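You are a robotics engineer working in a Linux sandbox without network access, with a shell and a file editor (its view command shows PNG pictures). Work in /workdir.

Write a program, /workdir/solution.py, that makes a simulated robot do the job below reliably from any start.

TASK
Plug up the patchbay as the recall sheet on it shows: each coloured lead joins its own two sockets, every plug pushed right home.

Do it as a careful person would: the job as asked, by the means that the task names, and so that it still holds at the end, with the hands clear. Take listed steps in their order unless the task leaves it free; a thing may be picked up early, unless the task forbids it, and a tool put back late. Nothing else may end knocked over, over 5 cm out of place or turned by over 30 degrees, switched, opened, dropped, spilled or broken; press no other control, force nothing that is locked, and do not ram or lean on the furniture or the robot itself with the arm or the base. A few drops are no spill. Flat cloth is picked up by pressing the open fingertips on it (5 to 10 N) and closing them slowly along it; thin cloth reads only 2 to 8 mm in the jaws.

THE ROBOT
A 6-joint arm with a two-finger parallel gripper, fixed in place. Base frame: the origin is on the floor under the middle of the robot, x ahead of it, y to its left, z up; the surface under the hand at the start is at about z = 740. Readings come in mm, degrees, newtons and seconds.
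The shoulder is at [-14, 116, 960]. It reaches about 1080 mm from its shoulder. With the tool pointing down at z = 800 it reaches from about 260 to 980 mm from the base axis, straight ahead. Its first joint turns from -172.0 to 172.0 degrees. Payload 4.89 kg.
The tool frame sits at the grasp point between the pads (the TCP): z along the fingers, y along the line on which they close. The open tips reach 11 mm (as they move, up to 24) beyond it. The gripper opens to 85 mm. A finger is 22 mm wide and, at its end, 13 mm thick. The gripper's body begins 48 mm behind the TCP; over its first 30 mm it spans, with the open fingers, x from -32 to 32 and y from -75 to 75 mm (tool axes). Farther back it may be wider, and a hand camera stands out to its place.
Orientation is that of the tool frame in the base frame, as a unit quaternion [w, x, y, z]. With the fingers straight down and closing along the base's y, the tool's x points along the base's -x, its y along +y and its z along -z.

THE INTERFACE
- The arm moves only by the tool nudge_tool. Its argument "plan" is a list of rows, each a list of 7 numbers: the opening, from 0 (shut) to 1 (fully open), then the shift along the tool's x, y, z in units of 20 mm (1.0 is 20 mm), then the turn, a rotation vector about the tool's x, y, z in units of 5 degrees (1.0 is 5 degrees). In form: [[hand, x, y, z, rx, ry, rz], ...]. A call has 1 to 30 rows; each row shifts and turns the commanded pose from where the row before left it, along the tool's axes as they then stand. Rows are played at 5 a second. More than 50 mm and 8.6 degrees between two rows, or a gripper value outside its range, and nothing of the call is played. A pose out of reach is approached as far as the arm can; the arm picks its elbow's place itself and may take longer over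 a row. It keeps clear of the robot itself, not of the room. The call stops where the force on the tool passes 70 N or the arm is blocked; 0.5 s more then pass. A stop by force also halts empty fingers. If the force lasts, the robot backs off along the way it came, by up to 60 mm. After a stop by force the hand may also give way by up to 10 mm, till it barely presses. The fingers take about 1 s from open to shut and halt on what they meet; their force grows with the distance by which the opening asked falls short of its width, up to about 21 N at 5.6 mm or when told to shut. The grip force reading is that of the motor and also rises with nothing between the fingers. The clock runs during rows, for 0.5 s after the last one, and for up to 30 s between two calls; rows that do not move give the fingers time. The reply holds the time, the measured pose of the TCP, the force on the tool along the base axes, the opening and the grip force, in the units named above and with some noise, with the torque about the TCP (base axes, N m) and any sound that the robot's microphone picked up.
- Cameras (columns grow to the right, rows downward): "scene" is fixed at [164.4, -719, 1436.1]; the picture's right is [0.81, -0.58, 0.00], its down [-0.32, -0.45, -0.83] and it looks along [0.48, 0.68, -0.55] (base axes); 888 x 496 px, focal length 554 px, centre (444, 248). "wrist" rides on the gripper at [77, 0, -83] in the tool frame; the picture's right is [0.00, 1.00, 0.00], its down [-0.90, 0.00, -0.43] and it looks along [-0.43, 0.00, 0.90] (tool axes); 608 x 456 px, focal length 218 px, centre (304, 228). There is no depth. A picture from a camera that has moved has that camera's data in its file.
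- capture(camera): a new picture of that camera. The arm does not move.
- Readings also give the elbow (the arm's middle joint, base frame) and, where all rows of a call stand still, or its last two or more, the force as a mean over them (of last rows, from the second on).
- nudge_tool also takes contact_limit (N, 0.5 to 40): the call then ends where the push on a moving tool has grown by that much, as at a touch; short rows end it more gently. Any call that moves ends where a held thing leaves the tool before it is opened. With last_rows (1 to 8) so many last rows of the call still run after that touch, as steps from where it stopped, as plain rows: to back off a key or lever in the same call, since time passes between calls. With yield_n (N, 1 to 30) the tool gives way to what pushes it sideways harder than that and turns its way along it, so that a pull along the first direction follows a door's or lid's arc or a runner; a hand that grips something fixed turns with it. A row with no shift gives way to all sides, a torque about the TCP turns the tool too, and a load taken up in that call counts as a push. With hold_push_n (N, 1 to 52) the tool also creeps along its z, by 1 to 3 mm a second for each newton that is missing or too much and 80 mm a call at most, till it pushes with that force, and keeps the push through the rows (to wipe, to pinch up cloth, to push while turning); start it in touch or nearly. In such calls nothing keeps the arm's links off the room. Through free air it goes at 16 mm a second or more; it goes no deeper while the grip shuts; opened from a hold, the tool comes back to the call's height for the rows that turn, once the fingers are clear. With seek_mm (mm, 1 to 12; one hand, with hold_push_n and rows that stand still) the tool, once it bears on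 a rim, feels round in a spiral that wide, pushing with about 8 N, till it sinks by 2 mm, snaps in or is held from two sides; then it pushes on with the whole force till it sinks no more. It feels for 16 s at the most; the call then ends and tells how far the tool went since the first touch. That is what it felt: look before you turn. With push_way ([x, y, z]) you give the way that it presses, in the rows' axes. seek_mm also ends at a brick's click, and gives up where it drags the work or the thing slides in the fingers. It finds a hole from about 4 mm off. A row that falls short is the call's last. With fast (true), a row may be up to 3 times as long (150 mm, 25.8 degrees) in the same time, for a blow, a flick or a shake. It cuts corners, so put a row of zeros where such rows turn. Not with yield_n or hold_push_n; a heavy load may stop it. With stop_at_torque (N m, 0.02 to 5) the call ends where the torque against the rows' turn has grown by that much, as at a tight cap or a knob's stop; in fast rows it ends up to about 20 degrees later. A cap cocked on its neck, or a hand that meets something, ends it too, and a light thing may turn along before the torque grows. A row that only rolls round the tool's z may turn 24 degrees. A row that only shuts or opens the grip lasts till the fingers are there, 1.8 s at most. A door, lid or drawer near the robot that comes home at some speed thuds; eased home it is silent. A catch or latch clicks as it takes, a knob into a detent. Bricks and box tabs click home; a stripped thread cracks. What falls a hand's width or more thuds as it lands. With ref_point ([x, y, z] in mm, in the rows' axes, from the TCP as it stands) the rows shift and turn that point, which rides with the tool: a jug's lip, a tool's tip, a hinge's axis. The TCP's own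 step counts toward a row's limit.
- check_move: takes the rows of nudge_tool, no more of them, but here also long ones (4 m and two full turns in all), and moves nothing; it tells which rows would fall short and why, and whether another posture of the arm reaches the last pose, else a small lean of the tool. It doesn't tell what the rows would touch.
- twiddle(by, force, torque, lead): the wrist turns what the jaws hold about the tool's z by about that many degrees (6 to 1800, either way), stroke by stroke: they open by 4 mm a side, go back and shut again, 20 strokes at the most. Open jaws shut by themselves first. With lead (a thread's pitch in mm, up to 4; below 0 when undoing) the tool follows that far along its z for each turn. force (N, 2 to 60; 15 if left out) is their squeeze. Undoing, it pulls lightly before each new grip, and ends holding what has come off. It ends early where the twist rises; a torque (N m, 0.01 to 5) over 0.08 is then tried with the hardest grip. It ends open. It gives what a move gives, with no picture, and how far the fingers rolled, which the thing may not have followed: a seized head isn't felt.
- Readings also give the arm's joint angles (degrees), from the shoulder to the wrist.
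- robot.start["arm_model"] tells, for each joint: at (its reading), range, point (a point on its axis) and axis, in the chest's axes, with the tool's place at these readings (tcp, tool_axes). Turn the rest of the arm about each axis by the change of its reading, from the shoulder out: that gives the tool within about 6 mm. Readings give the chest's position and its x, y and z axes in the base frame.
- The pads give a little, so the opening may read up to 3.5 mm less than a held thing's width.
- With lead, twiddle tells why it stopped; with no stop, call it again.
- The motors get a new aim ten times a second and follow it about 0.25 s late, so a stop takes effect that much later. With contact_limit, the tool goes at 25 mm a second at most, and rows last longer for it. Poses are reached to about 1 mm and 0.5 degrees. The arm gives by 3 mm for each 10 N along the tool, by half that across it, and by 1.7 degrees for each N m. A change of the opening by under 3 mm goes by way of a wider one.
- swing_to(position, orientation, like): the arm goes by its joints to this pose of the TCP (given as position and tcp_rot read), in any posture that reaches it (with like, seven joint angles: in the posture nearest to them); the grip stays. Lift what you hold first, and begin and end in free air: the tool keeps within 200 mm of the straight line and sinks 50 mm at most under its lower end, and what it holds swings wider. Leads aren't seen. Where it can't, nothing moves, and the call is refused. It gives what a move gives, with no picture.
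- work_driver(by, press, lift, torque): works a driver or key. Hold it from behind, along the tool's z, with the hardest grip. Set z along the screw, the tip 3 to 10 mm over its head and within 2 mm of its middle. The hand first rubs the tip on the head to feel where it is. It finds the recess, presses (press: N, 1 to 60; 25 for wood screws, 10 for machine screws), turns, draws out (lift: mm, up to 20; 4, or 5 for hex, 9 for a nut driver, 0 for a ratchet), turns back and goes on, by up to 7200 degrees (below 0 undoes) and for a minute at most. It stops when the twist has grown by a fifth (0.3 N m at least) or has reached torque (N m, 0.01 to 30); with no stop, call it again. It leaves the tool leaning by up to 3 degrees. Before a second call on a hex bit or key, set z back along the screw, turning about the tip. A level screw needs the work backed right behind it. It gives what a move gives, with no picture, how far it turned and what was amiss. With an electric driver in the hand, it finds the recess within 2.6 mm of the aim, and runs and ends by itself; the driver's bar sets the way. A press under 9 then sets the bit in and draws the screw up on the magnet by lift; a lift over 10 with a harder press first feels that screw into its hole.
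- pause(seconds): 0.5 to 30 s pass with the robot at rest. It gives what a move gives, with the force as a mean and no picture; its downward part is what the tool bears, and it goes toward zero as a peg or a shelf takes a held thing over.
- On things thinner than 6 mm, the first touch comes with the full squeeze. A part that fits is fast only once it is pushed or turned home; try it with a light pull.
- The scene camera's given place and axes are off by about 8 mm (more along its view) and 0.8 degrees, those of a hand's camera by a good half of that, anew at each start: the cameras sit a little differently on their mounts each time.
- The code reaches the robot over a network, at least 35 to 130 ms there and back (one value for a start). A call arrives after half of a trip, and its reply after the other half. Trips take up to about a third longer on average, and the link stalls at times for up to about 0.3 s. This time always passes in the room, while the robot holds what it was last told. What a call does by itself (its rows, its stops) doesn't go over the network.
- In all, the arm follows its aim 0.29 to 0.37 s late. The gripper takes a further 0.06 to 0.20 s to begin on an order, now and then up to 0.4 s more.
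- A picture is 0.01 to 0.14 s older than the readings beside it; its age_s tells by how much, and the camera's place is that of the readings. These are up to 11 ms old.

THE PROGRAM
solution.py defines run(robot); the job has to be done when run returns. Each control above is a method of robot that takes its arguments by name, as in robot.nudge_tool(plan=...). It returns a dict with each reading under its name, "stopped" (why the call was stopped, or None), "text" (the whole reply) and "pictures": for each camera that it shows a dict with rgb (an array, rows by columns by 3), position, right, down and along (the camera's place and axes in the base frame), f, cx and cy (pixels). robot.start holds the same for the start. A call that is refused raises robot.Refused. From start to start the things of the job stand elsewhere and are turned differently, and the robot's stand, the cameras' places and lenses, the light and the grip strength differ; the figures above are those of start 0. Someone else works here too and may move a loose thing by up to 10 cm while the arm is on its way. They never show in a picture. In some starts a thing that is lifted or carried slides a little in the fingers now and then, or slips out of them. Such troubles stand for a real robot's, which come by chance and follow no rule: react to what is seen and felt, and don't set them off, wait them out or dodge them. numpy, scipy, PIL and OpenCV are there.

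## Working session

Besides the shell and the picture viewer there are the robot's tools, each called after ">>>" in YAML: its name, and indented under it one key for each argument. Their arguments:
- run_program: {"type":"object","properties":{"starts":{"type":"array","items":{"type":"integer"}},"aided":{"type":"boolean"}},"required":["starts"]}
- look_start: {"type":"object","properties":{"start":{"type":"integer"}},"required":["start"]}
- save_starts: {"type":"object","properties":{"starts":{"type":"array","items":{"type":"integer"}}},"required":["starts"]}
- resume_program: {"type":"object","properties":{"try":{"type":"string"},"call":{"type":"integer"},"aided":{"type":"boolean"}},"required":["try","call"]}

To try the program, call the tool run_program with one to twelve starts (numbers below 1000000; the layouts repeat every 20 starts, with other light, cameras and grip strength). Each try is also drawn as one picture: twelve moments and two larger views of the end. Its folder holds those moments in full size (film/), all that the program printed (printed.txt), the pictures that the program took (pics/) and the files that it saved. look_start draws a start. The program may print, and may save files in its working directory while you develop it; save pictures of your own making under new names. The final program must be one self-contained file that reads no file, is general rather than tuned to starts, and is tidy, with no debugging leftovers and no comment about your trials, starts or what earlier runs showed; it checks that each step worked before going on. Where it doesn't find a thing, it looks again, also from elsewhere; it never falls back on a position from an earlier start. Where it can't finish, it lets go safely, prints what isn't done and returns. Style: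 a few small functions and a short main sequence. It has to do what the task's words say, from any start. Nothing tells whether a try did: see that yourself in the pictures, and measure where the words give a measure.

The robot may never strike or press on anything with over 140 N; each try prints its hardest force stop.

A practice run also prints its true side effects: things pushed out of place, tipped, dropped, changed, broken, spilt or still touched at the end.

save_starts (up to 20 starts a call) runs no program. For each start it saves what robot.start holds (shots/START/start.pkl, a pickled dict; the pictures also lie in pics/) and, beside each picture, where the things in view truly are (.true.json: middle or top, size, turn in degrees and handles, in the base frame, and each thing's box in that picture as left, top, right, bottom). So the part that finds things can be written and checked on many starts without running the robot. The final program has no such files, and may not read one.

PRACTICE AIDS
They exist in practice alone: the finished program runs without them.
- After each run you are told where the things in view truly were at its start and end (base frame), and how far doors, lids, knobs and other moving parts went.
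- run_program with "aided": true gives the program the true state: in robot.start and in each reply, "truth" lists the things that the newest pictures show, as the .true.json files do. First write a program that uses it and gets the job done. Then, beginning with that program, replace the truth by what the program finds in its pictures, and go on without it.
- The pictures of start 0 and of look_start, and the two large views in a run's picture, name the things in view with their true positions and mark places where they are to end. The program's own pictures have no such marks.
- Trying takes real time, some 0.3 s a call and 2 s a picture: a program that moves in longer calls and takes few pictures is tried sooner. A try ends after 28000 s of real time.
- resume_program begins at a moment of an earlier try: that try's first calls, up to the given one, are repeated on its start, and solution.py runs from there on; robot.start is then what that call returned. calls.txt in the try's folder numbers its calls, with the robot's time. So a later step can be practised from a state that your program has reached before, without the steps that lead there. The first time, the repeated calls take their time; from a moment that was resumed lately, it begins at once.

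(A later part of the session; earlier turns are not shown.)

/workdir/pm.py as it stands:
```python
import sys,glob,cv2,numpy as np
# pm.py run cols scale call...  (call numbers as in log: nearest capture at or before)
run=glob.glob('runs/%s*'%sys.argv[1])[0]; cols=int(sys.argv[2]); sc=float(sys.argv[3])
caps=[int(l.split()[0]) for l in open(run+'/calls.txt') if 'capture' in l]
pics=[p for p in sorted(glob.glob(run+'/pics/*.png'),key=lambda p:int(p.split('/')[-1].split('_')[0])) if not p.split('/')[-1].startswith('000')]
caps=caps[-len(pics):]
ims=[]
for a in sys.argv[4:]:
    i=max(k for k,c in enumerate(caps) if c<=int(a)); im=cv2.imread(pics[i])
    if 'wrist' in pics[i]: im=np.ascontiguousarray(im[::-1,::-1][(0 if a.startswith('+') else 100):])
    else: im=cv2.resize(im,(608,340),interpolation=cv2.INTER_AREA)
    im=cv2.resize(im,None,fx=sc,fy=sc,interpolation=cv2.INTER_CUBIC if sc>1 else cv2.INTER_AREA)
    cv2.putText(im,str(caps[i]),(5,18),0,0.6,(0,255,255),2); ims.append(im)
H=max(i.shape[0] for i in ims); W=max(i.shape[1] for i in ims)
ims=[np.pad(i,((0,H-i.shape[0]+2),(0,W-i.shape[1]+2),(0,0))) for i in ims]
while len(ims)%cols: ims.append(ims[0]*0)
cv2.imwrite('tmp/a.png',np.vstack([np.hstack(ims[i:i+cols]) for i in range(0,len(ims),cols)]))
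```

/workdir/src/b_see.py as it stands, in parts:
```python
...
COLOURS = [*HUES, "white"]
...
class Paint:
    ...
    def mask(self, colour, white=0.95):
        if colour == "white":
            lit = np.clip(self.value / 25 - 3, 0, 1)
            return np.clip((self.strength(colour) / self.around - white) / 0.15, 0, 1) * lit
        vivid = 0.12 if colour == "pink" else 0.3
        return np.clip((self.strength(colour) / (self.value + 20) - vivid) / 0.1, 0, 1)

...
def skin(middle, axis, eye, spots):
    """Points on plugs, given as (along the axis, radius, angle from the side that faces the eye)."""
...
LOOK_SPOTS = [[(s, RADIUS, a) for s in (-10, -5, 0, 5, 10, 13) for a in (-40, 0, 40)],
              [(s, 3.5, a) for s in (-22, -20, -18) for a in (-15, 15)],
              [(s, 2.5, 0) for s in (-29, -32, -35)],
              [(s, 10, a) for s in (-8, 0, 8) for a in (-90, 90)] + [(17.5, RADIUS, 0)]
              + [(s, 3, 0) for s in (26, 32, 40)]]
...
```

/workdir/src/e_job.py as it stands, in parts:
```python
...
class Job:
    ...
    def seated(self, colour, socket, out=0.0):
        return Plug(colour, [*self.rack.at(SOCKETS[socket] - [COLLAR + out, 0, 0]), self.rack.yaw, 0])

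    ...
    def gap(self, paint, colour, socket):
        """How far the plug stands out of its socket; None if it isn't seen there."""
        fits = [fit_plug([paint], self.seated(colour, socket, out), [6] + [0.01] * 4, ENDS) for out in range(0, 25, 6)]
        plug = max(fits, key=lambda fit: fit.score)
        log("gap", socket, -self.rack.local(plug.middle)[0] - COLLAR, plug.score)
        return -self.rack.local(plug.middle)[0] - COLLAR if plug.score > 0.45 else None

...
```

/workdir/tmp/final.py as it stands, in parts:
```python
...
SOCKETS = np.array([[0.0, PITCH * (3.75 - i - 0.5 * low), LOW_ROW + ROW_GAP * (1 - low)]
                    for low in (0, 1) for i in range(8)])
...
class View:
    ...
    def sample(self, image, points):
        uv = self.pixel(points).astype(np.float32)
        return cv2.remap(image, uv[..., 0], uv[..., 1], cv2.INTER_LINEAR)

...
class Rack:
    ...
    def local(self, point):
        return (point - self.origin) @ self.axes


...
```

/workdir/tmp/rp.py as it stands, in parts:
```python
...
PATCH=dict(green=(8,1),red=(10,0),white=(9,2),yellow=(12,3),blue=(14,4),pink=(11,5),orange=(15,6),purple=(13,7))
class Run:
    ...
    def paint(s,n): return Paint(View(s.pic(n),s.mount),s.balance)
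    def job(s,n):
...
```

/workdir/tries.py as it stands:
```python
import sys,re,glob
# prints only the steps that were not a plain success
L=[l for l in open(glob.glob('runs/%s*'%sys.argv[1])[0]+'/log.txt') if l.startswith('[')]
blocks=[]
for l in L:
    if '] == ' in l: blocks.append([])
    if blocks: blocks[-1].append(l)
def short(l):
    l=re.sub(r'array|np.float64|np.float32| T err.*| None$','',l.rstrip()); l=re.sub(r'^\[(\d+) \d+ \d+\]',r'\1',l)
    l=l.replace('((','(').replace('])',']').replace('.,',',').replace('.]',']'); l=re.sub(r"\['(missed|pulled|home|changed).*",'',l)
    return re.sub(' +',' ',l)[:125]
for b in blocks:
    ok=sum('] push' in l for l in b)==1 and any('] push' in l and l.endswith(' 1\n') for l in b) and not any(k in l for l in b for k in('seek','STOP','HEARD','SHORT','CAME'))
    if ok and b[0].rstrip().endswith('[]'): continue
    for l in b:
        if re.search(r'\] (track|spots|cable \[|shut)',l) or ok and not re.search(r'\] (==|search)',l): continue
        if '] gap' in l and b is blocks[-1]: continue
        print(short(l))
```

>>> run_program:
  starts: [106,107,109,111,112,114,115,116,118]

```text
start 106: the program ran to its end; ended at 772 s after 379 calls; force stops 0; side effects: none; picture: runs/019_start106/film.png
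truly, at the start (base frame, mm): green patch lead middle [522.0, 305.0, 743.0]; green jack plug middle [655.0, 312.0, 747.0], turned -97.0 degrees; green jack plug middle [666.0, 267.0, 747.0], turned -97.0 degrees; red patch lead middle [487.0, 161.0, 743.0]; red jack plug middle [635.0, 158.0, 747.0], turned -99.0 degrees; red jack plug middle [613.0, 117.0, 747.0], turned -99.0 degrees; white patch lead middle [424.0, 6.0, 743.0]; white jack plug middle [549.0, 51.0, 747.0], turned -80.0 degrees; white jack plug middle [573.0, 10.0, 747.0], turned -80.0 degrees; yellow patch lead middle [433.0, -93.0, 743.0]; yellow jack plug middle [577.0, -55.0, 747.0], turned -83.0 degrees; yellow jack plug middle [566.0, -101.0, 747.0], turned -83.0 degrees; blue patch lead middle [444.0, -162.0, 743.0]; blue jack plug middle [576.0, -148.0, 747.0], turned -94.0 degrees; blue jack plug middle [589.0, -193.0, 747.0], turned -94.0 degrees; pink patch lead middle [448.0, -237.0, 743.0]
truly, at the end (base frame, mm): green patch lead middle [617.0, 121.0, 801.0]; green jack plug middle [743.0, 81.0, 852.0], turned -99.0 degrees; green jack plug middle [747.0, 107.0, 802.0], turned -98.0 degrees; red patch lead middle [616.0, 100.0, 815.0]; red jack plug middle [731.0, 4.0, 802.0], turned -99.0 degrees; red jack plug middle [751.0, 133.0, 852.0], turned 72.0 degrees; white patch lead middle [607.0, 72.0, 811.0]; white jack plug middle [735.0, 30.0, 852.0], turned -99.0 degrees; white jack plug middle [739.0, 55.0, 802.0], turned -99.0 degrees; yellow patch lead middle [603.0, -29.0, 791.0]; yellow jack plug middle [727.0, -22.0, 852.0], turned -98.0 degrees; yellow jack plug middle [715.0, -98.0, 802.0], turned -99.0 degrees; blue patch lead middle [584.0, -105.0, 796.0]; blue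 jack plug middle [719.0, -73.0, 852.0], turned -99.0 degrees; blue jack plug middle [699.0, -201.0, 802.0], turned -99.0 degrees; pink patch lead middle [594.0, -70.0, 790.0]
plugged 16 tries {15: ['missed', 'missed', 'pulled', 'home']}
Every lead is plugged as the sheet shows.

start 107: the program ran to its end; ended at 818 s after 402 calls; force stops 0; side effects: none; picture: runs/019_start107/film.png
truly, at the start (base frame, mm): green patch lead middle [566.0, 95.0, 746.0]; green jack plug middle [671.0, 171.0, 747.0], turned -67.0 degrees; green jack plug middle [708.0, 142.0, 747.0], turned -62.0 degrees; red patch lead middle [545.0, 70.0, 744.0]; red jack plug middle [693.0, 79.0, 747.0], turned -96.0 degrees; red jack plug middle [673.0, 30.0, 747.0], turned -97.0 degrees; white patch lead middle [505.0, -68.0, 743.0]; white jack plug middle [638.0, -55.0, 747.0], turned -94.0 degrees; white jack plug middle [650.0, -100.0, 747.0], turned -94.0 degrees; yellow patch lead middle [507.0, -134.0, 743.0]; yellow jack plug middle [654.0, -149.0, 747.0], turned -104.0 degrees; yellow jack plug middle [628.0, -187.0, 747.0], turned -104.0 degrees; blue patch lead middle [514.0, -219.0, 743.0]; blue jack plug middle [644.0, -243.0, 747.0], turned -110.0 degrees; blue jack plug middle [644.0, -290.0, 747.0], turned -110.0 degrees; pink patch lead middle [532.0, -372.0, 743.0]
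truly, at the end (base frame, mm): green patch lead middle [633.0, 6.0, 800.0]; green jack plug middle [763.0, -16.0, 852.0], turned -92.0 degrees; green jack plug middle [764.0, 10.0, 802.0], turned -91.0 degrees; red patch lead middle [631.0, -16.0, 806.0]; red jack plug middle [761.0, -94.0, 802.0], turned 88.0 degrees; red jack plug middle [765.0, 36.0, 852.0], turned 88.0 degrees; white patch lead middle [628.0, -56.0, 811.0]; white jack plug middle [762.0, -68.0, 852.0], turned -92.0 degrees; white jack plug middle [763.0, -42.0, 802.0], turned -91.0 degrees; yellow patch lead middle [630.0, -151.0, 788.0]; yellow jack plug middle [760.0, -120.0, 852.0], turned -92.0 degrees; yellow jack plug middle [758.0, -198.0, 802.0], turned -92.0 degrees; blue patch lead middle [639.0, -216.0, 808.0]; blue jack plug middle [759.0, -172.0, 852.0], turned -91.0 degrees; blue jack plug middle [755.0, -301.0, 802.0], turned -92.0 degrees; pink patch lead middle [632.0, -192.0, 787.0]
plugged 16 tries {1: ['missed', 'pulled', 'home'], 10: ['pulled', 'home']}
Every lead is plugged as the sheet shows.

start 109: the program ran to its end; ended at 772 s after 386 calls; force stops 0; side effects: none; picture: runs/019_start109/film.png
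truly, at the start (base frame, mm): green patch lead middle [407.0, 282.0, 743.0]; green jack plug middle [540.0, 289.0, 747.0], turned -97.0 degrees; green jack plug middle [551.0, 243.0, 747.0], turned -97.0 degrees; red patch lead middle [431.0, 172.0, 743.0]; red jack plug middle [579.0, 190.0, 747.0], turned -91.0 degrees; red jack plug middle [562.0, 147.0, 747.0], turned -91.0 degrees; white patch lead middle [427.0, 100.0, 743.0]; white jack plug middle [560.0, 114.0, 747.0], turned -94.0 degrees; white jack plug middle [572.0, 68.0, 747.0], turned -94.0 degrees; yellow patch lead middle [393.0, 36.0, 743.0]; yellow jack plug middle [538.0, 3.0, 747.0], turned -111.0 degrees; yellow jack plug middle [507.0, -32.0, 747.0], turned -111.0 degrees; blue patch lead middle [427.0, -88.0, 743.0]; blue jack plug middle [560.0, -88.0, 747.0], turned -100.0 degrees; blue jack plug middle [568.0, -134.0, 747.0], turned -100.0 degrees; pink patch lead middle [396.0, -201.0, 743.0]
truly, at the end (base frame, mm): green patch lead middle [508.0, 27.0, 789.0]; green jack plug middle [634.0, 59.0, 802.0], turned -83.0 degrees; green jack plug middle [638.0, 33.0, 852.0], turned -83.0 degrees; red patch lead middle [510.0, 8.0, 793.0]; red jack plug middle [631.0, 84.0, 852.0], turned -83.0 degrees; red jack plug middle [647.0, -45.0, 802.0], turned -83.0 degrees; white patch lead middle [509.0, -27.0, 811.0]; white jack plug middle [644.0, -19.0, 852.0], turned -84.0 degrees; white jack plug middle [641.0, 7.0, 802.0], turned -83.0 degrees; yellow patch lead middle [524.0, -112.0, 797.0]; yellow jack plug middle [659.0, -148.0, 802.0], turned 97.0 degrees; yellow jack plug middle [650.0, -70.0, 852.0], turned 97.0 degrees; blue patch lead middle [543.0, -204.0, 804.0]; blue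 jack plug middle [671.0, -251.0, 802.0], turned -84.0 degrees; blue jack plug middle [656.0, -122.0, 852.0], turned -83.0 degrees; pink patch lead middle [533.0, -165.0, 789.0]
plugged 16 tries {12: ['pulled', 'home'], 14: ['pulled', 'home']}
Every lead is plugged as the sheet shows.

start 111: the program ran to its end; ended at 799 s after 387 calls; force stops 0; side effects: none; picture: runs/019_start111/film.png
truly, at the start (base frame, mm): green patch lead middle [402.0, 121.0, 744.0]; green jack plug middle [508.0, 196.0, 747.0], turned -65.0 degrees; green jack plug middle [547.0, 166.0, 747.0], turned -69.0 degrees; red patch lead middle [420.0, 73.0, 745.0]; red jack plug middle [570.0, 80.0, 747.0], turned -92.0 degrees; red jack plug middle [548.0, 41.0, 747.0], turned -94.0 degrees; white patch lead middle [379.0, -45.0, 743.0]; white jack plug middle [507.0, -12.0, 747.0], turned -85.0 degrees; white jack plug middle [527.0, -54.0, 747.0], turned -85.0 degrees; yellow patch lead middle [392.0, -112.0, 743.0]; yellow jack plug middle [540.0, -105.0, 747.0], turned -96.0 degrees; yellow jack plug middle [519.0, -147.0, 747.0], turned -96.0 degrees; blue patch lead middle [411.0, -197.0, 743.0]; blue jack plug middle [544.0, -190.0, 747.0], turned -97.0 degrees; blue jack plug middle [554.0, -236.0, 747.0], turned -97.0 degrees; pink patch lead middle [401.0, -320.0, 743.0]
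truly, at the end (base frame, mm): green patch lead middle [519.0, 37.0, 809.0]; green jack plug middle [650.0, 10.0, 852.0], turned -94.0 degrees; green jack plug middle [652.0, 36.0, 802.0], turned -93.0 degrees; red patch lead middle [527.0, 5.0, 808.0]; red jack plug middle [653.0, 62.0, 852.0], turned 87.0 degrees; red jack plug middle [645.0, -68.0, 802.0], turned 86.0 degrees; white patch lead middle [519.0, -10.0, 800.0]; white jack plug middle [647.0, -42.0, 852.0], turned -94.0 degrees; white jack plug middle [648.0, -16.0, 802.0], turned -93.0 degrees; yellow patch lead middle [512.0, -121.0, 789.0]; yellow jack plug middle [643.0, -94.0, 852.0], turned -94.0 degrees; yellow jack plug middle [638.0, -171.0, 802.0], turned -94.0 degrees; blue patch lead middle [513.0, -190.0, 815.0]; blue jack plug middle [640.0, -146.0, 852.0], turned 87.0 degrees; blue jack plug middle [632.0, -275.0, 802.0], turned 86.0 degrees; pink patch lead middle [511.0, -165.0, 790.0]
plugged 16 tries {10: ['pulled', 'home'], 14: ['pulled', 'home']}
Every lead is plugged as the sheet shows.

start 112: the program ran to its end; ended at 889 s after 438 calls; force stops 0; side effects: none; picture: runs/019_start112/film.png
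truly, at the start (base frame, mm): green patch lead middle [412.0, 376.0, 743.0]; green jack plug middle [539.0, 337.0, 747.0], turned -117.0 degrees; green jack plug middle [533.0, 291.0, 747.0], turned -117.0 degrees; red patch lead middle [407.0, 170.0, 745.0]; red jack plug middle [547.0, 219.0, 747.0], turned -79.0 degrees; red jack plug middle [539.0, 182.0, 747.0], turned -78.0 degrees; white patch lead middle [375.0, 128.0, 744.0]; white jack plug middle [504.0, 107.0, 747.0], turned -107.0 degrees; white jack plug middle [509.0, 62.0, 747.0], turned -107.0 degrees; yellow patch lead middle [402.0, -27.0, 743.0]; yellow jack plug middle [549.0, -8.0, 747.0], turned -91.0 degrees; yellow jack plug middle [533.0, -52.0, 747.0], turned -91.0 degrees; blue patch lead middle [423.0, -118.0, 743.0]; blue jack plug middle [553.0, -89.0, 747.0], turned -87.0 degrees; blue jack plug middle [571.0, -132.0, 747.0], turned -87.0 degrees; pink patch lead middle [432.0, -217.0, 743.0]
truly, at the end (base frame, mm): green patch lead middle [557.0, 174.0, 805.0]; green jack plug middle [686.0, 140.0, 852.0], turned -99.0 degrees; green jack plug middle [690.0, 165.0, 802.0], turned -98.0 degrees; red patch lead middle [553.0, 152.0, 810.0]; red jack plug middle [674.0, 63.0, 802.0], turned 82.0 degrees; red jack plug middle [694.0, 191.0, 852.0], turned 81.0 degrees; white patch lead middle [553.0, 122.0, 788.0]; white jack plug middle [682.0, 114.0, 802.0], turned -99.0 degrees; white jack plug middle [678.0, 89.0, 852.0], turned -99.0 degrees; yellow patch lead middle [543.0, 39.0, 804.0]; yellow jack plug middle [658.0, -40.0, 802.0], turned -99.0 degrees; yellow jack plug middle [670.0, 37.0, 852.0], turned -99.0 degrees; blue patch lead middle [526.0, -48.0, 797.0];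 blue jack plug middle [662.0, -14.0, 852.0], turned -99.0 degrees; blue jack plug middle [643.0, -143.0, 802.0], turned -99.0 degrees; pink patch lead middle [537.0, -12.0, 792.0]
plugged 16 tries {9: ['missed', 'home'], 10: ['missed', 'pulled', 'home'], 13: ['missed', 'missed', 'pulled', 'home']}
Every lead is plugged as the sheet shows.

start 114: the program ran to its end; ended at 826 s after 421 calls; force stops 0; side effects: none; picture: runs/019_start114/film.png
truly, at the start (base frame, mm): green patch lead middle [452.0, 307.0, 743.0]; green jack plug middle [583.0, 330.0, 747.0], turned -90.0 degrees; green jack plug middle [599.0, 286.0, 747.0], turned -90.0 degrees; red patch lead middle [578.0, 374.0, 743.0]; red jack plug middle [723.0, 344.0, 747.0], turned -110.0 degrees; red jack plug middle [693.0, 308.0, 747.0], turned -110.0 degrees; white patch lead middle [447.0, 161.0, 743.0]; white jack plug middle [578.0, 182.0, 747.0], turned -91.0 degrees; white jack plug middle [594.0, 138.0, 747.0], turned -91.0 degrees; yellow patch lead middle [469.0, 32.0, 745.0]; yellow jack plug middle [610.0, 73.0, 747.0], turned -81.0 degrees; yellow jack plug middle [600.0, 45.0, 747.0], turned -78.0 degrees; blue patch lead middle [456.0, -26.0, 744.0]; blue jack plug middle [586.0, -36.0, 747.0], turned -104.0 degrees; blue jack plug middle [599.0, -69.0, 747.0], turned -100.0 degrees; pink patch lead middle [433.0, -148.0, 743.0]
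truly, at the end (base frame, mm): green patch lead middle [556.0, 90.0, 800.0]; green jack plug middle [687.0, 81.0, 852.0], turned -89.0 degrees; green jack plug middle [687.0, 106.0, 802.0], turned -88.0 degrees; red patch lead middle [555.0, 68.0, 800.0]; red jack plug middle [686.0, 132.0, 852.0], turned -89.0 degrees; red jack plug middle [689.0, 3.0, 802.0], turned -89.0 degrees; white patch lead middle [554.0, 33.0, 811.0]; white jack plug middle [688.0, 29.0, 852.0], turned -89.0 degrees; white jack plug middle [688.0, 54.0, 802.0], turned -89.0 degrees; yellow patch lead middle [564.0, -46.0, 804.0]; yellow jack plug middle [691.0, -101.0, 802.0], turned -89.0 degrees; yellow jack plug middle [690.0, -24.0, 852.0], turned -89.0 degrees; blue patch lead middle [568.0, -138.0, 816.0]; blue jack plug middle [691.0, -76.0, 852.0], turned 92.0 degrees; blue jack plug middle [694.0, -205.0, 802.0], turned 91.0 degrees; pink patch lead middle [564.0, -106.0, 789.0]
plugged 16 tries {12: ['pulled', 'missed', 'missed', 'pulled', 'home'], 14: ['pulled', 'home']}
Every lead is plugged as the sheet shows.

start 115: the program ran to its end; ended at 758 s after 370 calls; force stops 0; side effects: none; picture: runs/019_start115/film.png
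truly, at the start (base frame, mm): green patch lead middle [490.0, 149.0, 743.0]; green jack plug middle [623.0, 155.0, 747.0], turned -97.0 degrees; green jack plug middle [634.0, 110.0, 747.0], turned -97.0 degrees; red patch lead middle [462.0, 66.0, 743.0]; red jack plug middle [609.0, 46.0, 747.0], turned -106.0 degrees; red jack plug middle [581.0, 8.0, 747.0], turned -106.0 degrees; white patch lead middle [496.0, -104.0, 744.0]; white jack plug middle [627.0, -60.0, 747.0], turned -77.0 degrees; white jack plug middle [636.0, -93.0, 747.0], turned -75.0 degrees; yellow patch lead middle [524.0, -155.0, 744.0]; yellow jack plug middle [671.0, -140.0, 747.0], turned -93.0 degrees; yellow jack plug middle [655.0, -185.0, 747.0], turned -92.0 degrees; blue patch lead middle [482.0, -298.0, 743.0]; blue jack plug middle [607.0, -253.0, 747.0], turned -79.0 degrees; blue jack plug middle [631.0, -293.0, 747.0], turned -79.0 degrees; pink patch lead middle [509.0, -359.0, 743.0]
truly, at the end (base frame, mm): green patch lead middle [595.0, -37.0, 790.0]; green jack plug middle [723.0, -9.0, 802.0], turned -86.0 degrees; green jack plug middle [725.0, -35.0, 852.0], turned -86.0 degrees; red patch lead middle [594.0, -58.0, 800.0]; red jack plug middle [721.0, 17.0, 852.0], turned -86.0 degrees; red jack plug middle [731.0, -113.0, 802.0], turned -86.0 degrees; white patch lead middle [599.0, -75.0, 788.0]; white jack plug middle [727.0, -61.0, 802.0], turned -86.0 degrees; white jack plug middle [729.0, -87.0, 852.0], turned -86.0 degrees; yellow patch lead middle [610.0, -178.0, 793.0]; yellow jack plug middle [733.0, -139.0, 852.0], turned 94.0 degrees; yellow jack plug middle [738.0, -216.0, 802.0], turned 94.0 degrees; blue patch lead middle [617.0, -253.0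, 813.0]; blue jack plug middle [736.0, -191.0, 852.0], turned 95.0 degrees; blue jack plug middle [746.0, -320.0, 802.0], turned 94.0 degrees; pink patch lead middle [611.0, -226.0, 791.0]
plugged 16 tries {14: ['pulled', 'home']}
Every lead is plugged as the sheet shows.

start 116: the program ran to its end; ended at 788 s after 396 calls; force stops 0; side effects: none; picture: runs/019_start116/film.png
truly, at the start (base frame, mm): green patch lead middle [486.0, 275.0, 743.0]; green jack plug middle [615.0, 242.0, 747.0], turned -114.0 degrees; green jack plug middle [612.0, 195.0, 747.0], turned -114.0 degrees; red patch lead middle [311.0, 9.0, 744.0]; red jack plug middle [456.0, 52.0, 747.0], turned -81.0 degrees; red jack plug middle [442.0, -16.0, 747.0], turned -89.0 degrees; white patch lead middle [434.0, 51.0, 743.0]; white jack plug middle [569.0, 49.0, 747.0], turned -99.0 degrees; white jack plug middle [572.0, 6.0, 747.0], turned -95.0 degrees; yellow patch lead middle [443.0, -65.0, 743.0]; yellow jack plug middle [589.0, -98.0, 747.0], turned -115.0 degrees; yellow jack plug middle [556.0, -131.0, 747.0], turned -115.0 degrees; blue patch lead middle [414.0, -213.0, 743.0]; blue jack plug middle [543.0, -181.0, 747.0], turned -86.0 degrees; blue jack plug middle [562.0, -224.0, 747.0], turned -86.0 degrees; pink patch lead middle [399.0, -308.0, 743.0]
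truly, at the end (base frame, mm): green patch lead middle [508.0, -57.0, 802.0]; green jack plug middle [639.0, -66.0, 852.0], turned -89.0 degrees; green jack plug middle [639.0, -40.0, 802.0], turned -88.0 degrees; red patch lead middle [515.0, -70.0, 810.0]; red jack plug middle [641.0, -144.0, 802.0], turned -89.0 degrees; red jack plug middle [638.0, -14.0, 852.0], turned -88.0 degrees; white patch lead middle [512.0, -87.0, 805.0]; white jack plug middle [641.0, -118.0, 852.0], turned -89.0 degrees; white jack plug middle [640.0, -92.0, 802.0], turned -88.0 degrees; yellow patch lead middle [518.0, -205.0, 796.0]; yellow jack plug middle [642.0, -170.0, 852.0], turned 92.0 degrees; yellow jack plug middle [644.0, -248.0, 802.0], turned 91.0 degrees; blue patch lead middle [524.0, -291.0, 800.0]; blue jack plug middle [646.0, -352.0, 802.0], turned -89.0 degrees; blue jack plug middle [643.0, -222.0, 852.0], turned -88.0 degrees; pink patch lead middle [519.0, -241.0, 790.0]
plugged 16 tries {11: ['missed', 'home'], 12: ['pulled', 'home'], 14: ['pulled', 'home']}
Every lead is plugged as the sheet shows.

start 118: the program ran to its end; ended at 1128 s after 584 calls; force stops 0; side effects: none; picture: runs/019_start118/film.png
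truly, at the start (base frame, mm): green patch lead middle [556.0, 343.0, 743.0]; green jack plug middle [682.0, 297.0, 747.0], turned -123.0 degrees; green jack plug middle [672.0, 252.0, 747.0], turned -123.0 degrees; red patch lead middle [520.0, 152.0, 743.0]; red jack plug middle [667.0, 172.0, 747.0], turned -90.0 degrees; red jack plug middle [650.0, 128.0, 747.0], turned -90.0 degrees; white patch lead middle [518.0, 5.0, 745.0]; white jack plug middle [643.0, 49.0, 747.0], turned -77.0 degrees; white jack plug middle [664.0, 24.0, 747.0], turned -76.0 degrees; yellow patch lead middle [482.0, -40.0, 744.0]; yellow jack plug middle [629.0, -35.0, 747.0], turned -98.0 degrees; yellow jack plug middle [611.0, -75.0, 747.0], turned -97.0 degrees; blue patch lead middle [479.0, -117.0, 743.0]; blue jack plug middle [611.0, -130.0, 747.0], turned -106.0 degrees; blue jack plug middle [615.0, -177.0, 747.0], turned -106.0 degrees; pink patch lead middle [526.0, -285.0, 743.0]
truly, at the end (base frame, mm): green patch lead middle [627.0, 54.0, 799.0]; green jack plug middle [757.0, 37.0, 852.0], turned -93.0 degrees; green jack plug middle [758.0, 63.0, 802.0], turned -93.0 degrees; red patch lead middle [624.0, 32.0, 799.0]; red jack plug middle [759.0, 89.0, 852.0], turned -93.0 degrees; red jack plug middle [753.0, -40.0, 802.0], turned -93.0 degrees; white patch lead middle [621.0, 1.0, 808.0]; white jack plug middle [754.0, -14.0, 852.0], turned -93.0 degrees; white jack plug middle [756.0, 11.0, 802.0], turned -92.0 degrees; yellow patch lead middle [624.0, -99.0, 801.0]; yellow jack plug middle [752.0, -67.0, 852.0], turned 87.0 degrees; yellow jack plug middle [748.0, -144.0, 802.0], turned 87.0 degrees; blue patch lead middle [626.0, -178.0, 798.0]; blue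 jack plug middle [743.0, -248.0, 802.0], turned -93.0 degrees; blue jack plug middle [749.0, -119.0, 852.0], turned -92.0 degrees; pink patch lead middle [618.0, -139.0, 793.0]
plugged 16 tries {3: ['missed', 'pulled', 'missed', 'pulled', 'home'], 4: ['missed', 'pulled', 'pulled', 'missed', 'pulled', 'pulled', 'missed', 'pulled', 'pulled', 'home'], 12: ['missed', 'missed', 'pulled', 'home'], 14: ['pulled', 'home']}
Every lead is plugged as the sheet shows.
```

```bash
cd /workdir; for d in runs/019_start*; do echo $d; grep "\] gap" $d/log.txt | tail -24 | awk '$7>0.45{ if(!($5 in g)||$6<g[$5]) g[$5]=$6} END{for(i=0;i<16;i++) printf "%s ", (i in g)?sprintf("%.1f",g[i]):"?"; print ""}'; grep -E "HEARD|STOP|SHORT|seek|CAME|second view|lost" $d/log.txt | cut -c1-110; done; python3 tries.py 019_start118 | grep -vE "fit" | cut -c1-112
```

```text
runs/019_start106
0.7 1.1 0.7 0.5 0.4 0.0 0.3 0.4 0.9 0.7 0.7 0.4 0.3 0.2 0.2 0.3 
[313 629 1377] lost at hover <<run_path>.Plug object at 0x7fa6d8b60d40>
runs/019_start107
0.9 0.9 0.1 0.5 0.2 -0.1 0.6 0.8 0.3 0.4 0.4 -0.1 0.5 0.6 0.5 0.6 
[241 480 975]    STOP stopped in row 3: it sank and bears again, or is held from two sides; the c
[241 480 975] seek [-11.7   0.4   1. ] [-0.7 -1.   0. ]
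[294 584 1219] second view 0.92
runs/019_start109
-0.5 -0.1 -0.1 0.0 0.0 -0.0 0.3 0.2 -0.3 -0.3 -0.3 -0.1 0.2 0.2 0.3 0.4 
runs/019_start111
0.2 0.8 0.5 0.6 0.5 0.3 0.7 0.5 0.3 0.1 0.3 0.0 0.2 0.4 0.4 0.3 
runs/019_start112
0.3 1.0 0.5 0.7 0.6 0.1 0.4 0.3 0.8 0.7 0.8 -0.0 0.3 0.2 0.2 0.2 
[27 47 83]    HEARD thud
[27 47 83]    STOP stopped in row 7: the held thing left the tool; the commanded pose is now t
[124 232 441] second view 0.92
[278 556 1140]    HEARD thud
[278 556 1140]    STOP stopped in row 7: the held thing left the tool; the commanded pose is now t
runs/019_start114
0.6 0.8 0.7 0.9 0.8 0.1 0.4 0.3 0.6 0.5 0.5 0.4 0.5 0.4 0.4 0.3 
[353 686 1410]    STOP stopped in row 3: it sank and bears again, or is held from two sides; the c
[353 686 1410] seek [-10.2   1.9   0.1] [-0.6 -0.8 -0.9]
runs/019_start115
0.2 0.2 0.2 0.4 0.6 0.0 0.5 0.1 0.1 -0.0 -0.1 0.2 -0.1 -0.0 0.1 0.3 
runs/019_start116
-1.0 -0.5 -0.6 -0.5 -0.4 -0.2 -0.4 -0.2 -1.1 -1.0 -0.7 -1.2 -0.5 0.8 -0.4 0.1 
[148 288 593]    STOP stopped in row 7: the held thing left the tool; the commanded pose is now t
runs/019_start118
1.3 1.7 1.0 1.0 0.8 -0.1 0.4 -0.2 1.4 1.1 1.1 0.6 0.4 0.0 0.1 0.1 
[136 262 559]    STOP stopped in row 3: it sank and bears again, or is held from two sides; the c
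[136 262 559] seek [-10.2   0.1   1.8] [-0.7 -0.6 -0.2]
[158 297 620] second view 0.98
[458 878 1671]    SHORT [ 523.9 -171.1  798.4] [ 447.1 -156.7  848.7] {'contact_limit': 7} [ 5.7 -2.   0.2]
121 == red 0 0.00 []
123 search (-220, 255) [([-235, 250, 7], 84, 0.94, (6.0))]
127 down [ 0.9 -0.9 -0.2] [ 0. -0.2 0. ] 18.00
132 grip [ 5.8 0. -20.4 -0. -0. ] [ 6.9 0. -20.1 0. 0.9] 1.00 14.30
135 enter [-28.6 0.3 -0.7] [-0.3 -0.2 -0.1]
136 STOP stopped in row 3: it sank and bears again, or is held from two sides; the c
136 seek [-10.2 0.1 1.8] [-0.7 -0.6 -0.2]
137 push [0.9 0.4 1.6] [-13.5 2.6 -0.1] 1
140 == yellow 12 0.00 []
144 search (-152, 45) [([-157, 21, 7], -52, 0.98, (14.0)), ([-183, 34, 7], -68, 0.77, (71.0))]
148 down [ 0.1 0.4 12.4] [0.2 1.4 0.7] 18.00
150 == yellow 12 0.00 
154 search (-157, 21) [([-156, 22, 7], -52, 0.96, (312.0)), ([-182, 34, 7], -68, 0.78, (64.0))]
158 second view 0.98
161 down [-0.2 0.2 4.8] [ 0.5 -0.4 1.2] 18.00
163 == yellow 12 0.00 
167 search (-182, 34) [([-154, 23, 7], -52, 0.98, (314.0)), ([-183, 32, 7], -76, 0.92, (381.0))]
173 down [-0.1 -0. 1.6] [0.2 0. 0.5] 18.00
174 cable shut 4.40 [-296.1 184.2 25.6]
177 pulled [-299.1 322.3 45.1] 4.40 [ 0.2 -0.4 -0.3]
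200 == yellow 12 0.00 
204 search (-100, 292) [([-116, 215, 7], -36, 0.98, (310.0)), ([-89, 330, 7], -12, 0.96, (7.0))]
225 == yellow 3 0.00 []
227 search (-200, -229) [([-211, -201, 7], -84, 0.97, (8.0))]
231 down [-0.4 -1.7 7. ] [-0.1 0.8 -0.4] 18.00
233 == yellow 3 0.00 
235 search (-211, -201) [([-212, -201, 7], -84, 0.98, (302.0))]
241 down [1.3 0.1 1.4] [-0.2 -0.6 1.4] 18.00
242 cable shut 3.80 [-220.3 -89.2 25.5]
245 pulled [-241.9 -175.6 45.3] 3.80 [ 0.2 0. -1.3]
247 == yellow 3 0.00 
249 search (-242, -226) [([-237, -282, 7], -100, 0.96, (15.0))]
253 down [-1. 1. 6.6] [0.4 0.6 0.9] 18.00
255 == yellow 3 0.00 
257 search (-237, -282) [([-238, -281, 7], -100, 0.97, (303.0))]
263 down [0.1 1.3 8. ] [-0.1 -0.2 0.5] 18.00
264 cable shut 3.70 [-228.4 -207.5 34.2]
266 pulled [-280.4 -134.3 45.1] 3.70 [ 0.8 0.7 -0.1]
268 == yellow 3 0.00 
270 search (-280, -184) [([-285, -205, 7], -116, 0.94, (7.0))]
329 == blue 14 0.00 []
333 search (-154, -52) [([-158, -28, 7], -12, 0.76, (355.0))]
339 down [ 0.3 -1.9 1.7] [ 1.3 -0.9 1. ] 18.00
340 cable shut 4.50 [-354.9 -31.4 25.9]
343 pulled [-301.5 326.2 43.2] 4.50 [ 0.1 -0.1 0.2]
345 == blue 14 0.00 
349 search (-100, 292) [([-133, 208, 7], -28, 0.99, (310.0)), ([-110, 245, 7], -36, 0.98, (6.0))]
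353 down [ 0.7 1.3 -1. ] [-1.2 0.3 0.5] 18.00
361 grip [ 5.3 -0. -20.4 0. 0. ] [ 5.6 -0. -20.3 0. 1.1] 1.00 14.20
366 enter [-22.8 0.8 -1.4] [-1.5 -1.1 1.8]
367 push [-12.4 0.2 -0.7] [-1.2 0.5 3. ] 0
370 gap 14 13.26 0.93
376 push [-1.2 -0.2 1.6] [-18.2 2.8 -0.1] 1
379 == blue 4 0.00 []
381 search (-280, -313) [([-240, -312, 7], -100, 0.96, (7.0))]
385 down [0.2 0.7 7.8] [-0.1 0.1 -0.8] 18.00
387 == blue 4 0.00 
389 search (-240, -312) [([-239, -312, 7], -100, 0.93, (306.0))]
395 down [ 0.4 -0.7 14.3] [-0.3 0.8 0.3] 18.00
396 cable shut 0.00 [-232. -247. 38.3]
396 pulled [-232. -247. 38.3] 0.00 [ 0.3 -1.4 0.3]
398 == blue 4 0.00 
400 search (-239, -312) [([-239, -312, 7], -100, 0.96, (303.0))]
406 down [-1.9 1.9 6.1] [ 0.3 -0.3 0.8] 18.00
407 cable shut 0.00 [-234.1 -192.4 30.1]
407 pulled [-234.1 -192.4 30.1] 0.00 [-0.4 -0.5 -0.7]
409 == blue 4 0.00 
411 search (-239, -312) [([-238, -312, 7], -100, 0.93, (305.0))]
415 down [ 0.5 -0.1 7.2] [ 0. -0.6 1. ] 18.00
417 == blue 4 0.00 
419 search (-238, -312) []
421 search (-348, -218) []
423 search (-200, -300) []
425 search (-200, 0) []
427 search (-200, 300) []
429 gap 4 8.17 0.47
435 down [ 2.2 -0.1 6.2] [-0.3 1.1 0.5] 18.00
436 cable shut 0.00 [-224.9 -184.6 30.3]
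436 pulled [-224.9 -184.6 30.3] 0.00 [ 0.2 -0.3 -0.1]
438 == blue 4 0.00 
440 search (-238, -312) []
442 search (-348, -218) []
444 search (-200, -300) []
446 search (-200, 0) []
448 search (-200, 300) []
450 gap 4 8.73 0.80
456 down [0.1 1.8 1.6] [0.4 0.4 0.2] 18.00
457 cable shut 3.40 [-219.9 -75.2 25.8]
458 SHORT [ 523.9 -171.1 798.4] [ 447.1 -156.7 848.7] {'contact_limit': 7} [ 5.7 -2. 0.2]
459 pulled [-231.1 -77.6 44.8] 3.40 [ 8.3 -4.5 0.9]
462 == blue 4 0.00 
464 search (-231, -28) [([-238, -311, 7], -92, 0.99, (29.0))]
468 down [-0.4 -0.4 8.3] [-0.1 0.3 1.7] 18.00
470 == blue 4 0.00 
472 search (-238, -311) [([-236, -311, 7], -92, 0.97, (303.0))]
478 down [-0.3 -0.2 12.3] [1.3 1.3 0.6] 18.00
479 cable shut 0.00 [-235.5 -244.6 36.4]
479 pulled [-235.5 -244.6 36.4] 0.00 [ 0.9 0.5 -0.3]
481 == blue 4 0.00 
483 search (-236, -311) [([-236, -312, 7], -100, 0.98, (302.0))]
489 down [ 1.6 -0.4 5.1] [-0.1 -0.4 1.2] 18.00
490 cable shut 0.20 [-233.9 -213.3 30.1]
490 pulled [-233.9 -213.3 30.1] 0.20 [-1.4 0.4 4.1]
493 == blue 4 0.00 
495 search (-236, -312) [([-223, -312, 7], -100, 0.89, (12.0))]
```

```bash
cd /workdir && grep -E "^\[(22[7-9]|23[01]|25[0-3]|38[1-5]|41[1-5]|46[4-8]|49[5-9]|50[0-9]) " runs/019_start118/log.txt | grep -E "fit|down|shut|grip" | cut -c1-120; python3 pm.py 019_start118 3 0.7 229 251 381 383 393 419 429 450 497
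```

```text
[229 439 903] fit [-212.1 -200.5    7.9] [-87.6  -0.3] 0.98 None
[231 443 910] down [-0.4 -1.7  7. ] [-0.1  0.8 -0.4] 18.00
[251 490 1021] fit [-238.2 -281.5    7.7] [-102.3   -0.1] 1.00 None
[253 494 1029] down [-1.   1.   6.6] [0.4 0.6 0.9] 18.00
[383 749 1502] fit [-239.7 -311.8    7.1] [-98.6  -0.3] 1.00 None
[385 753 1506] down [0.2 0.7 7.8] [-0.1  0.1 -0.8] 18.00
[413 804 1565] fit [-238.9 -311.     7.5] [-101.4   -0.3] 1.00 None
[415 808 1571] down [ 0.5 -0.1  7.2] [ 0.  -0.6  1. ] 18.00
[466 892 1691] fit [-237.  -313.1    6.2] [-93.4   0.5] 1.00 None
[468 897 1697] down [-0.4 -0.4  8.3] [-0.1  0.3  1.7] 18.00
[497 949 1768] fit [-223.5 -311.1    7.6] [-98.5  -0.8] 0.98 None
[499 955 1773] down [-1.   0.7 -0.6] [-0.3 -0.1  0.5] 18.00
[501 957 1776] shut 13.70 [  5.3   0.  -21.1  -0.    0. ] [0.2 0.1 0.1]
[504 964 1790] grip [  5.3   0.  -21.1  -0.    0. ] [  5.9  -0.  -20.5   0.    0.6] 1.00 13.90 None
```

View /workdir/tmp/a.png

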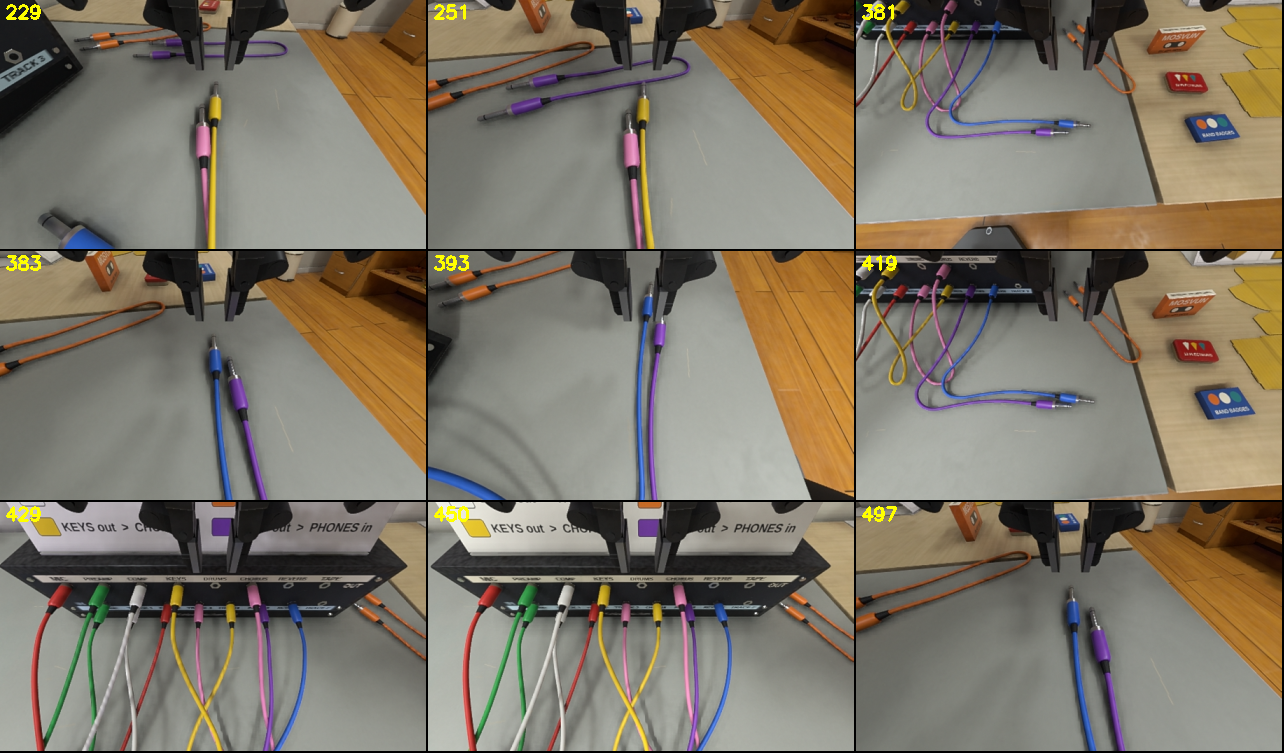

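```bash
cd /workdir && cat > tmp/t10.py <<'E'
exec(open('/workdir/tmp/rp.py').read())
def cover(paint,plug):
    return paint.view.sample(paint.mask(plug.colour),skin(plug.middle[None],plug.axis,paint.view.eye,np.array(LOOK_SPOTS[0],float))).mean()
allv=[]
for name in ('019_start118','019_start106','018_start101','018_start105','019_start116'):
    r=Run(name); j=r.job(9999); res={}
    for n in sorted(r.pics)[-3:]:
        p=r.paint(n); y=r.rack.local(p.view.eye)[1]
        for c,ends in PATCH.items():
            for s in ends:
                if abs(SOCKETS[s,1]-y)<50: res[s]=round(float(cover(p,j.seated(c,s))),2)
    print(name,dict(sorted(res.items())))
r=Run('019_start118'); j=r.job(429)
for n in (429,450):
    p=r.paint(n)
    print([(c,s,g and round(g,1),g and round(float(cover(p,j.seated(c,s,g))),2)) for s in (4,6,7,15) for c in COLOURS if (g:=j.gap(p,c,s)) is not None])
E
python3 tmp/t10.py; grep -h -A3 "\] ==" runs/01[6-9]*/log.txt | grep -B1 search | grep -A1 -E "== \w+ [0-7] .* \[\]" | grep search | sed -E 's/.*search \(([-0-9]+), ([-0-9]+)\) \[\(array\(\[ *([-0-9]+)\., *([-0-9]+).*/\1 \2 \3 \4/' | python3 -c "
import sys,numpy as np
a=np.array([l.split() for l in sys.stdin if len(l.split())==4],float)
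for x in sorted(set(a[:,0])): m=a[a[:,0]==x]; print(x,len(m),m[:,2].mean().round(),m[:,2].std().round(),(abs(m[:,3]-m[:,1])).mean().round())"
```

```text
019_start118 {1: 0.91, 2: 0.99, 3: 1.0, 4: 1.0, 6: 1.0, 7: 0.99, 8: 1.0, 9: 0.95, 11: 1.0, 12: 1.0, 13: 1.0, 14: 1.0}
019_start106 {1: 0.99, 2: 0.93, 3: 1.0, 4: 1.0, 6: 1.0, 7: 0.99, 8: 1.0, 9: 1.0, 11: 1.0, 12: 1.0, 13: 1.0, 14: 1.0}
018_start101 {1: 0.99, 2: 0.81, 3: 1.0, 4: 1.0, 6: 1.0, 7: 0.99, 8: 1.0, 9: 0.88, 11: 1.0, 12: 1.0, 13: 1.0, 14: 1.0}
018_start105 {1: 0.95, 2: 0.97, 3: 1.0, 4: 1.0, 6: 1.0, 7: 0.99, 8: 0.99, 9: 0.99, 11: 0.96, 12: 0.99, 13: 1.0, 14: 1.0}
019_start116 {1: 0.99, 2: 0.99, 3: 1.0, 4: 1.0, 6: 1.0, 7: 0.95, 8: 1.0, 9: 1.0, 11: 1.0, 12: 1.0, 13: 0.91, 14: 1.0}
[('blue', 4, np.float64(6.8), 0.0), ('white', 4, np.float64(6.5), 0.0), ('blue', 6, np.float64(22.2), 0.48), ('white', 6, np.float64(-4.6), 0.2), ('blue', 7, np.float64(3.1), 0.0), ('white', 7, np.float64(1.2), 0.02)]
[('blue', 4, np.float64(7.5), 0.0), ('white', 4, np.float64(7.1), 0.01), ('white', 6, np.float64(-3.7), 0.23), ('blue', 7, np.float64(4.2), 0.0)]
-300.0 65 -279.0 21.0 20.0
-280.0 3 -256.0 14.0 4.0
-260.0 4 -253.0 18.0 25.0
-240.0 2 -254.0 20.0 14.0
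-220.0 82 -225.0 22.0 19.0
-200.0 2 -214.0 3.0 25.0
-180.0 1 -180.0 0.0 2.0
```

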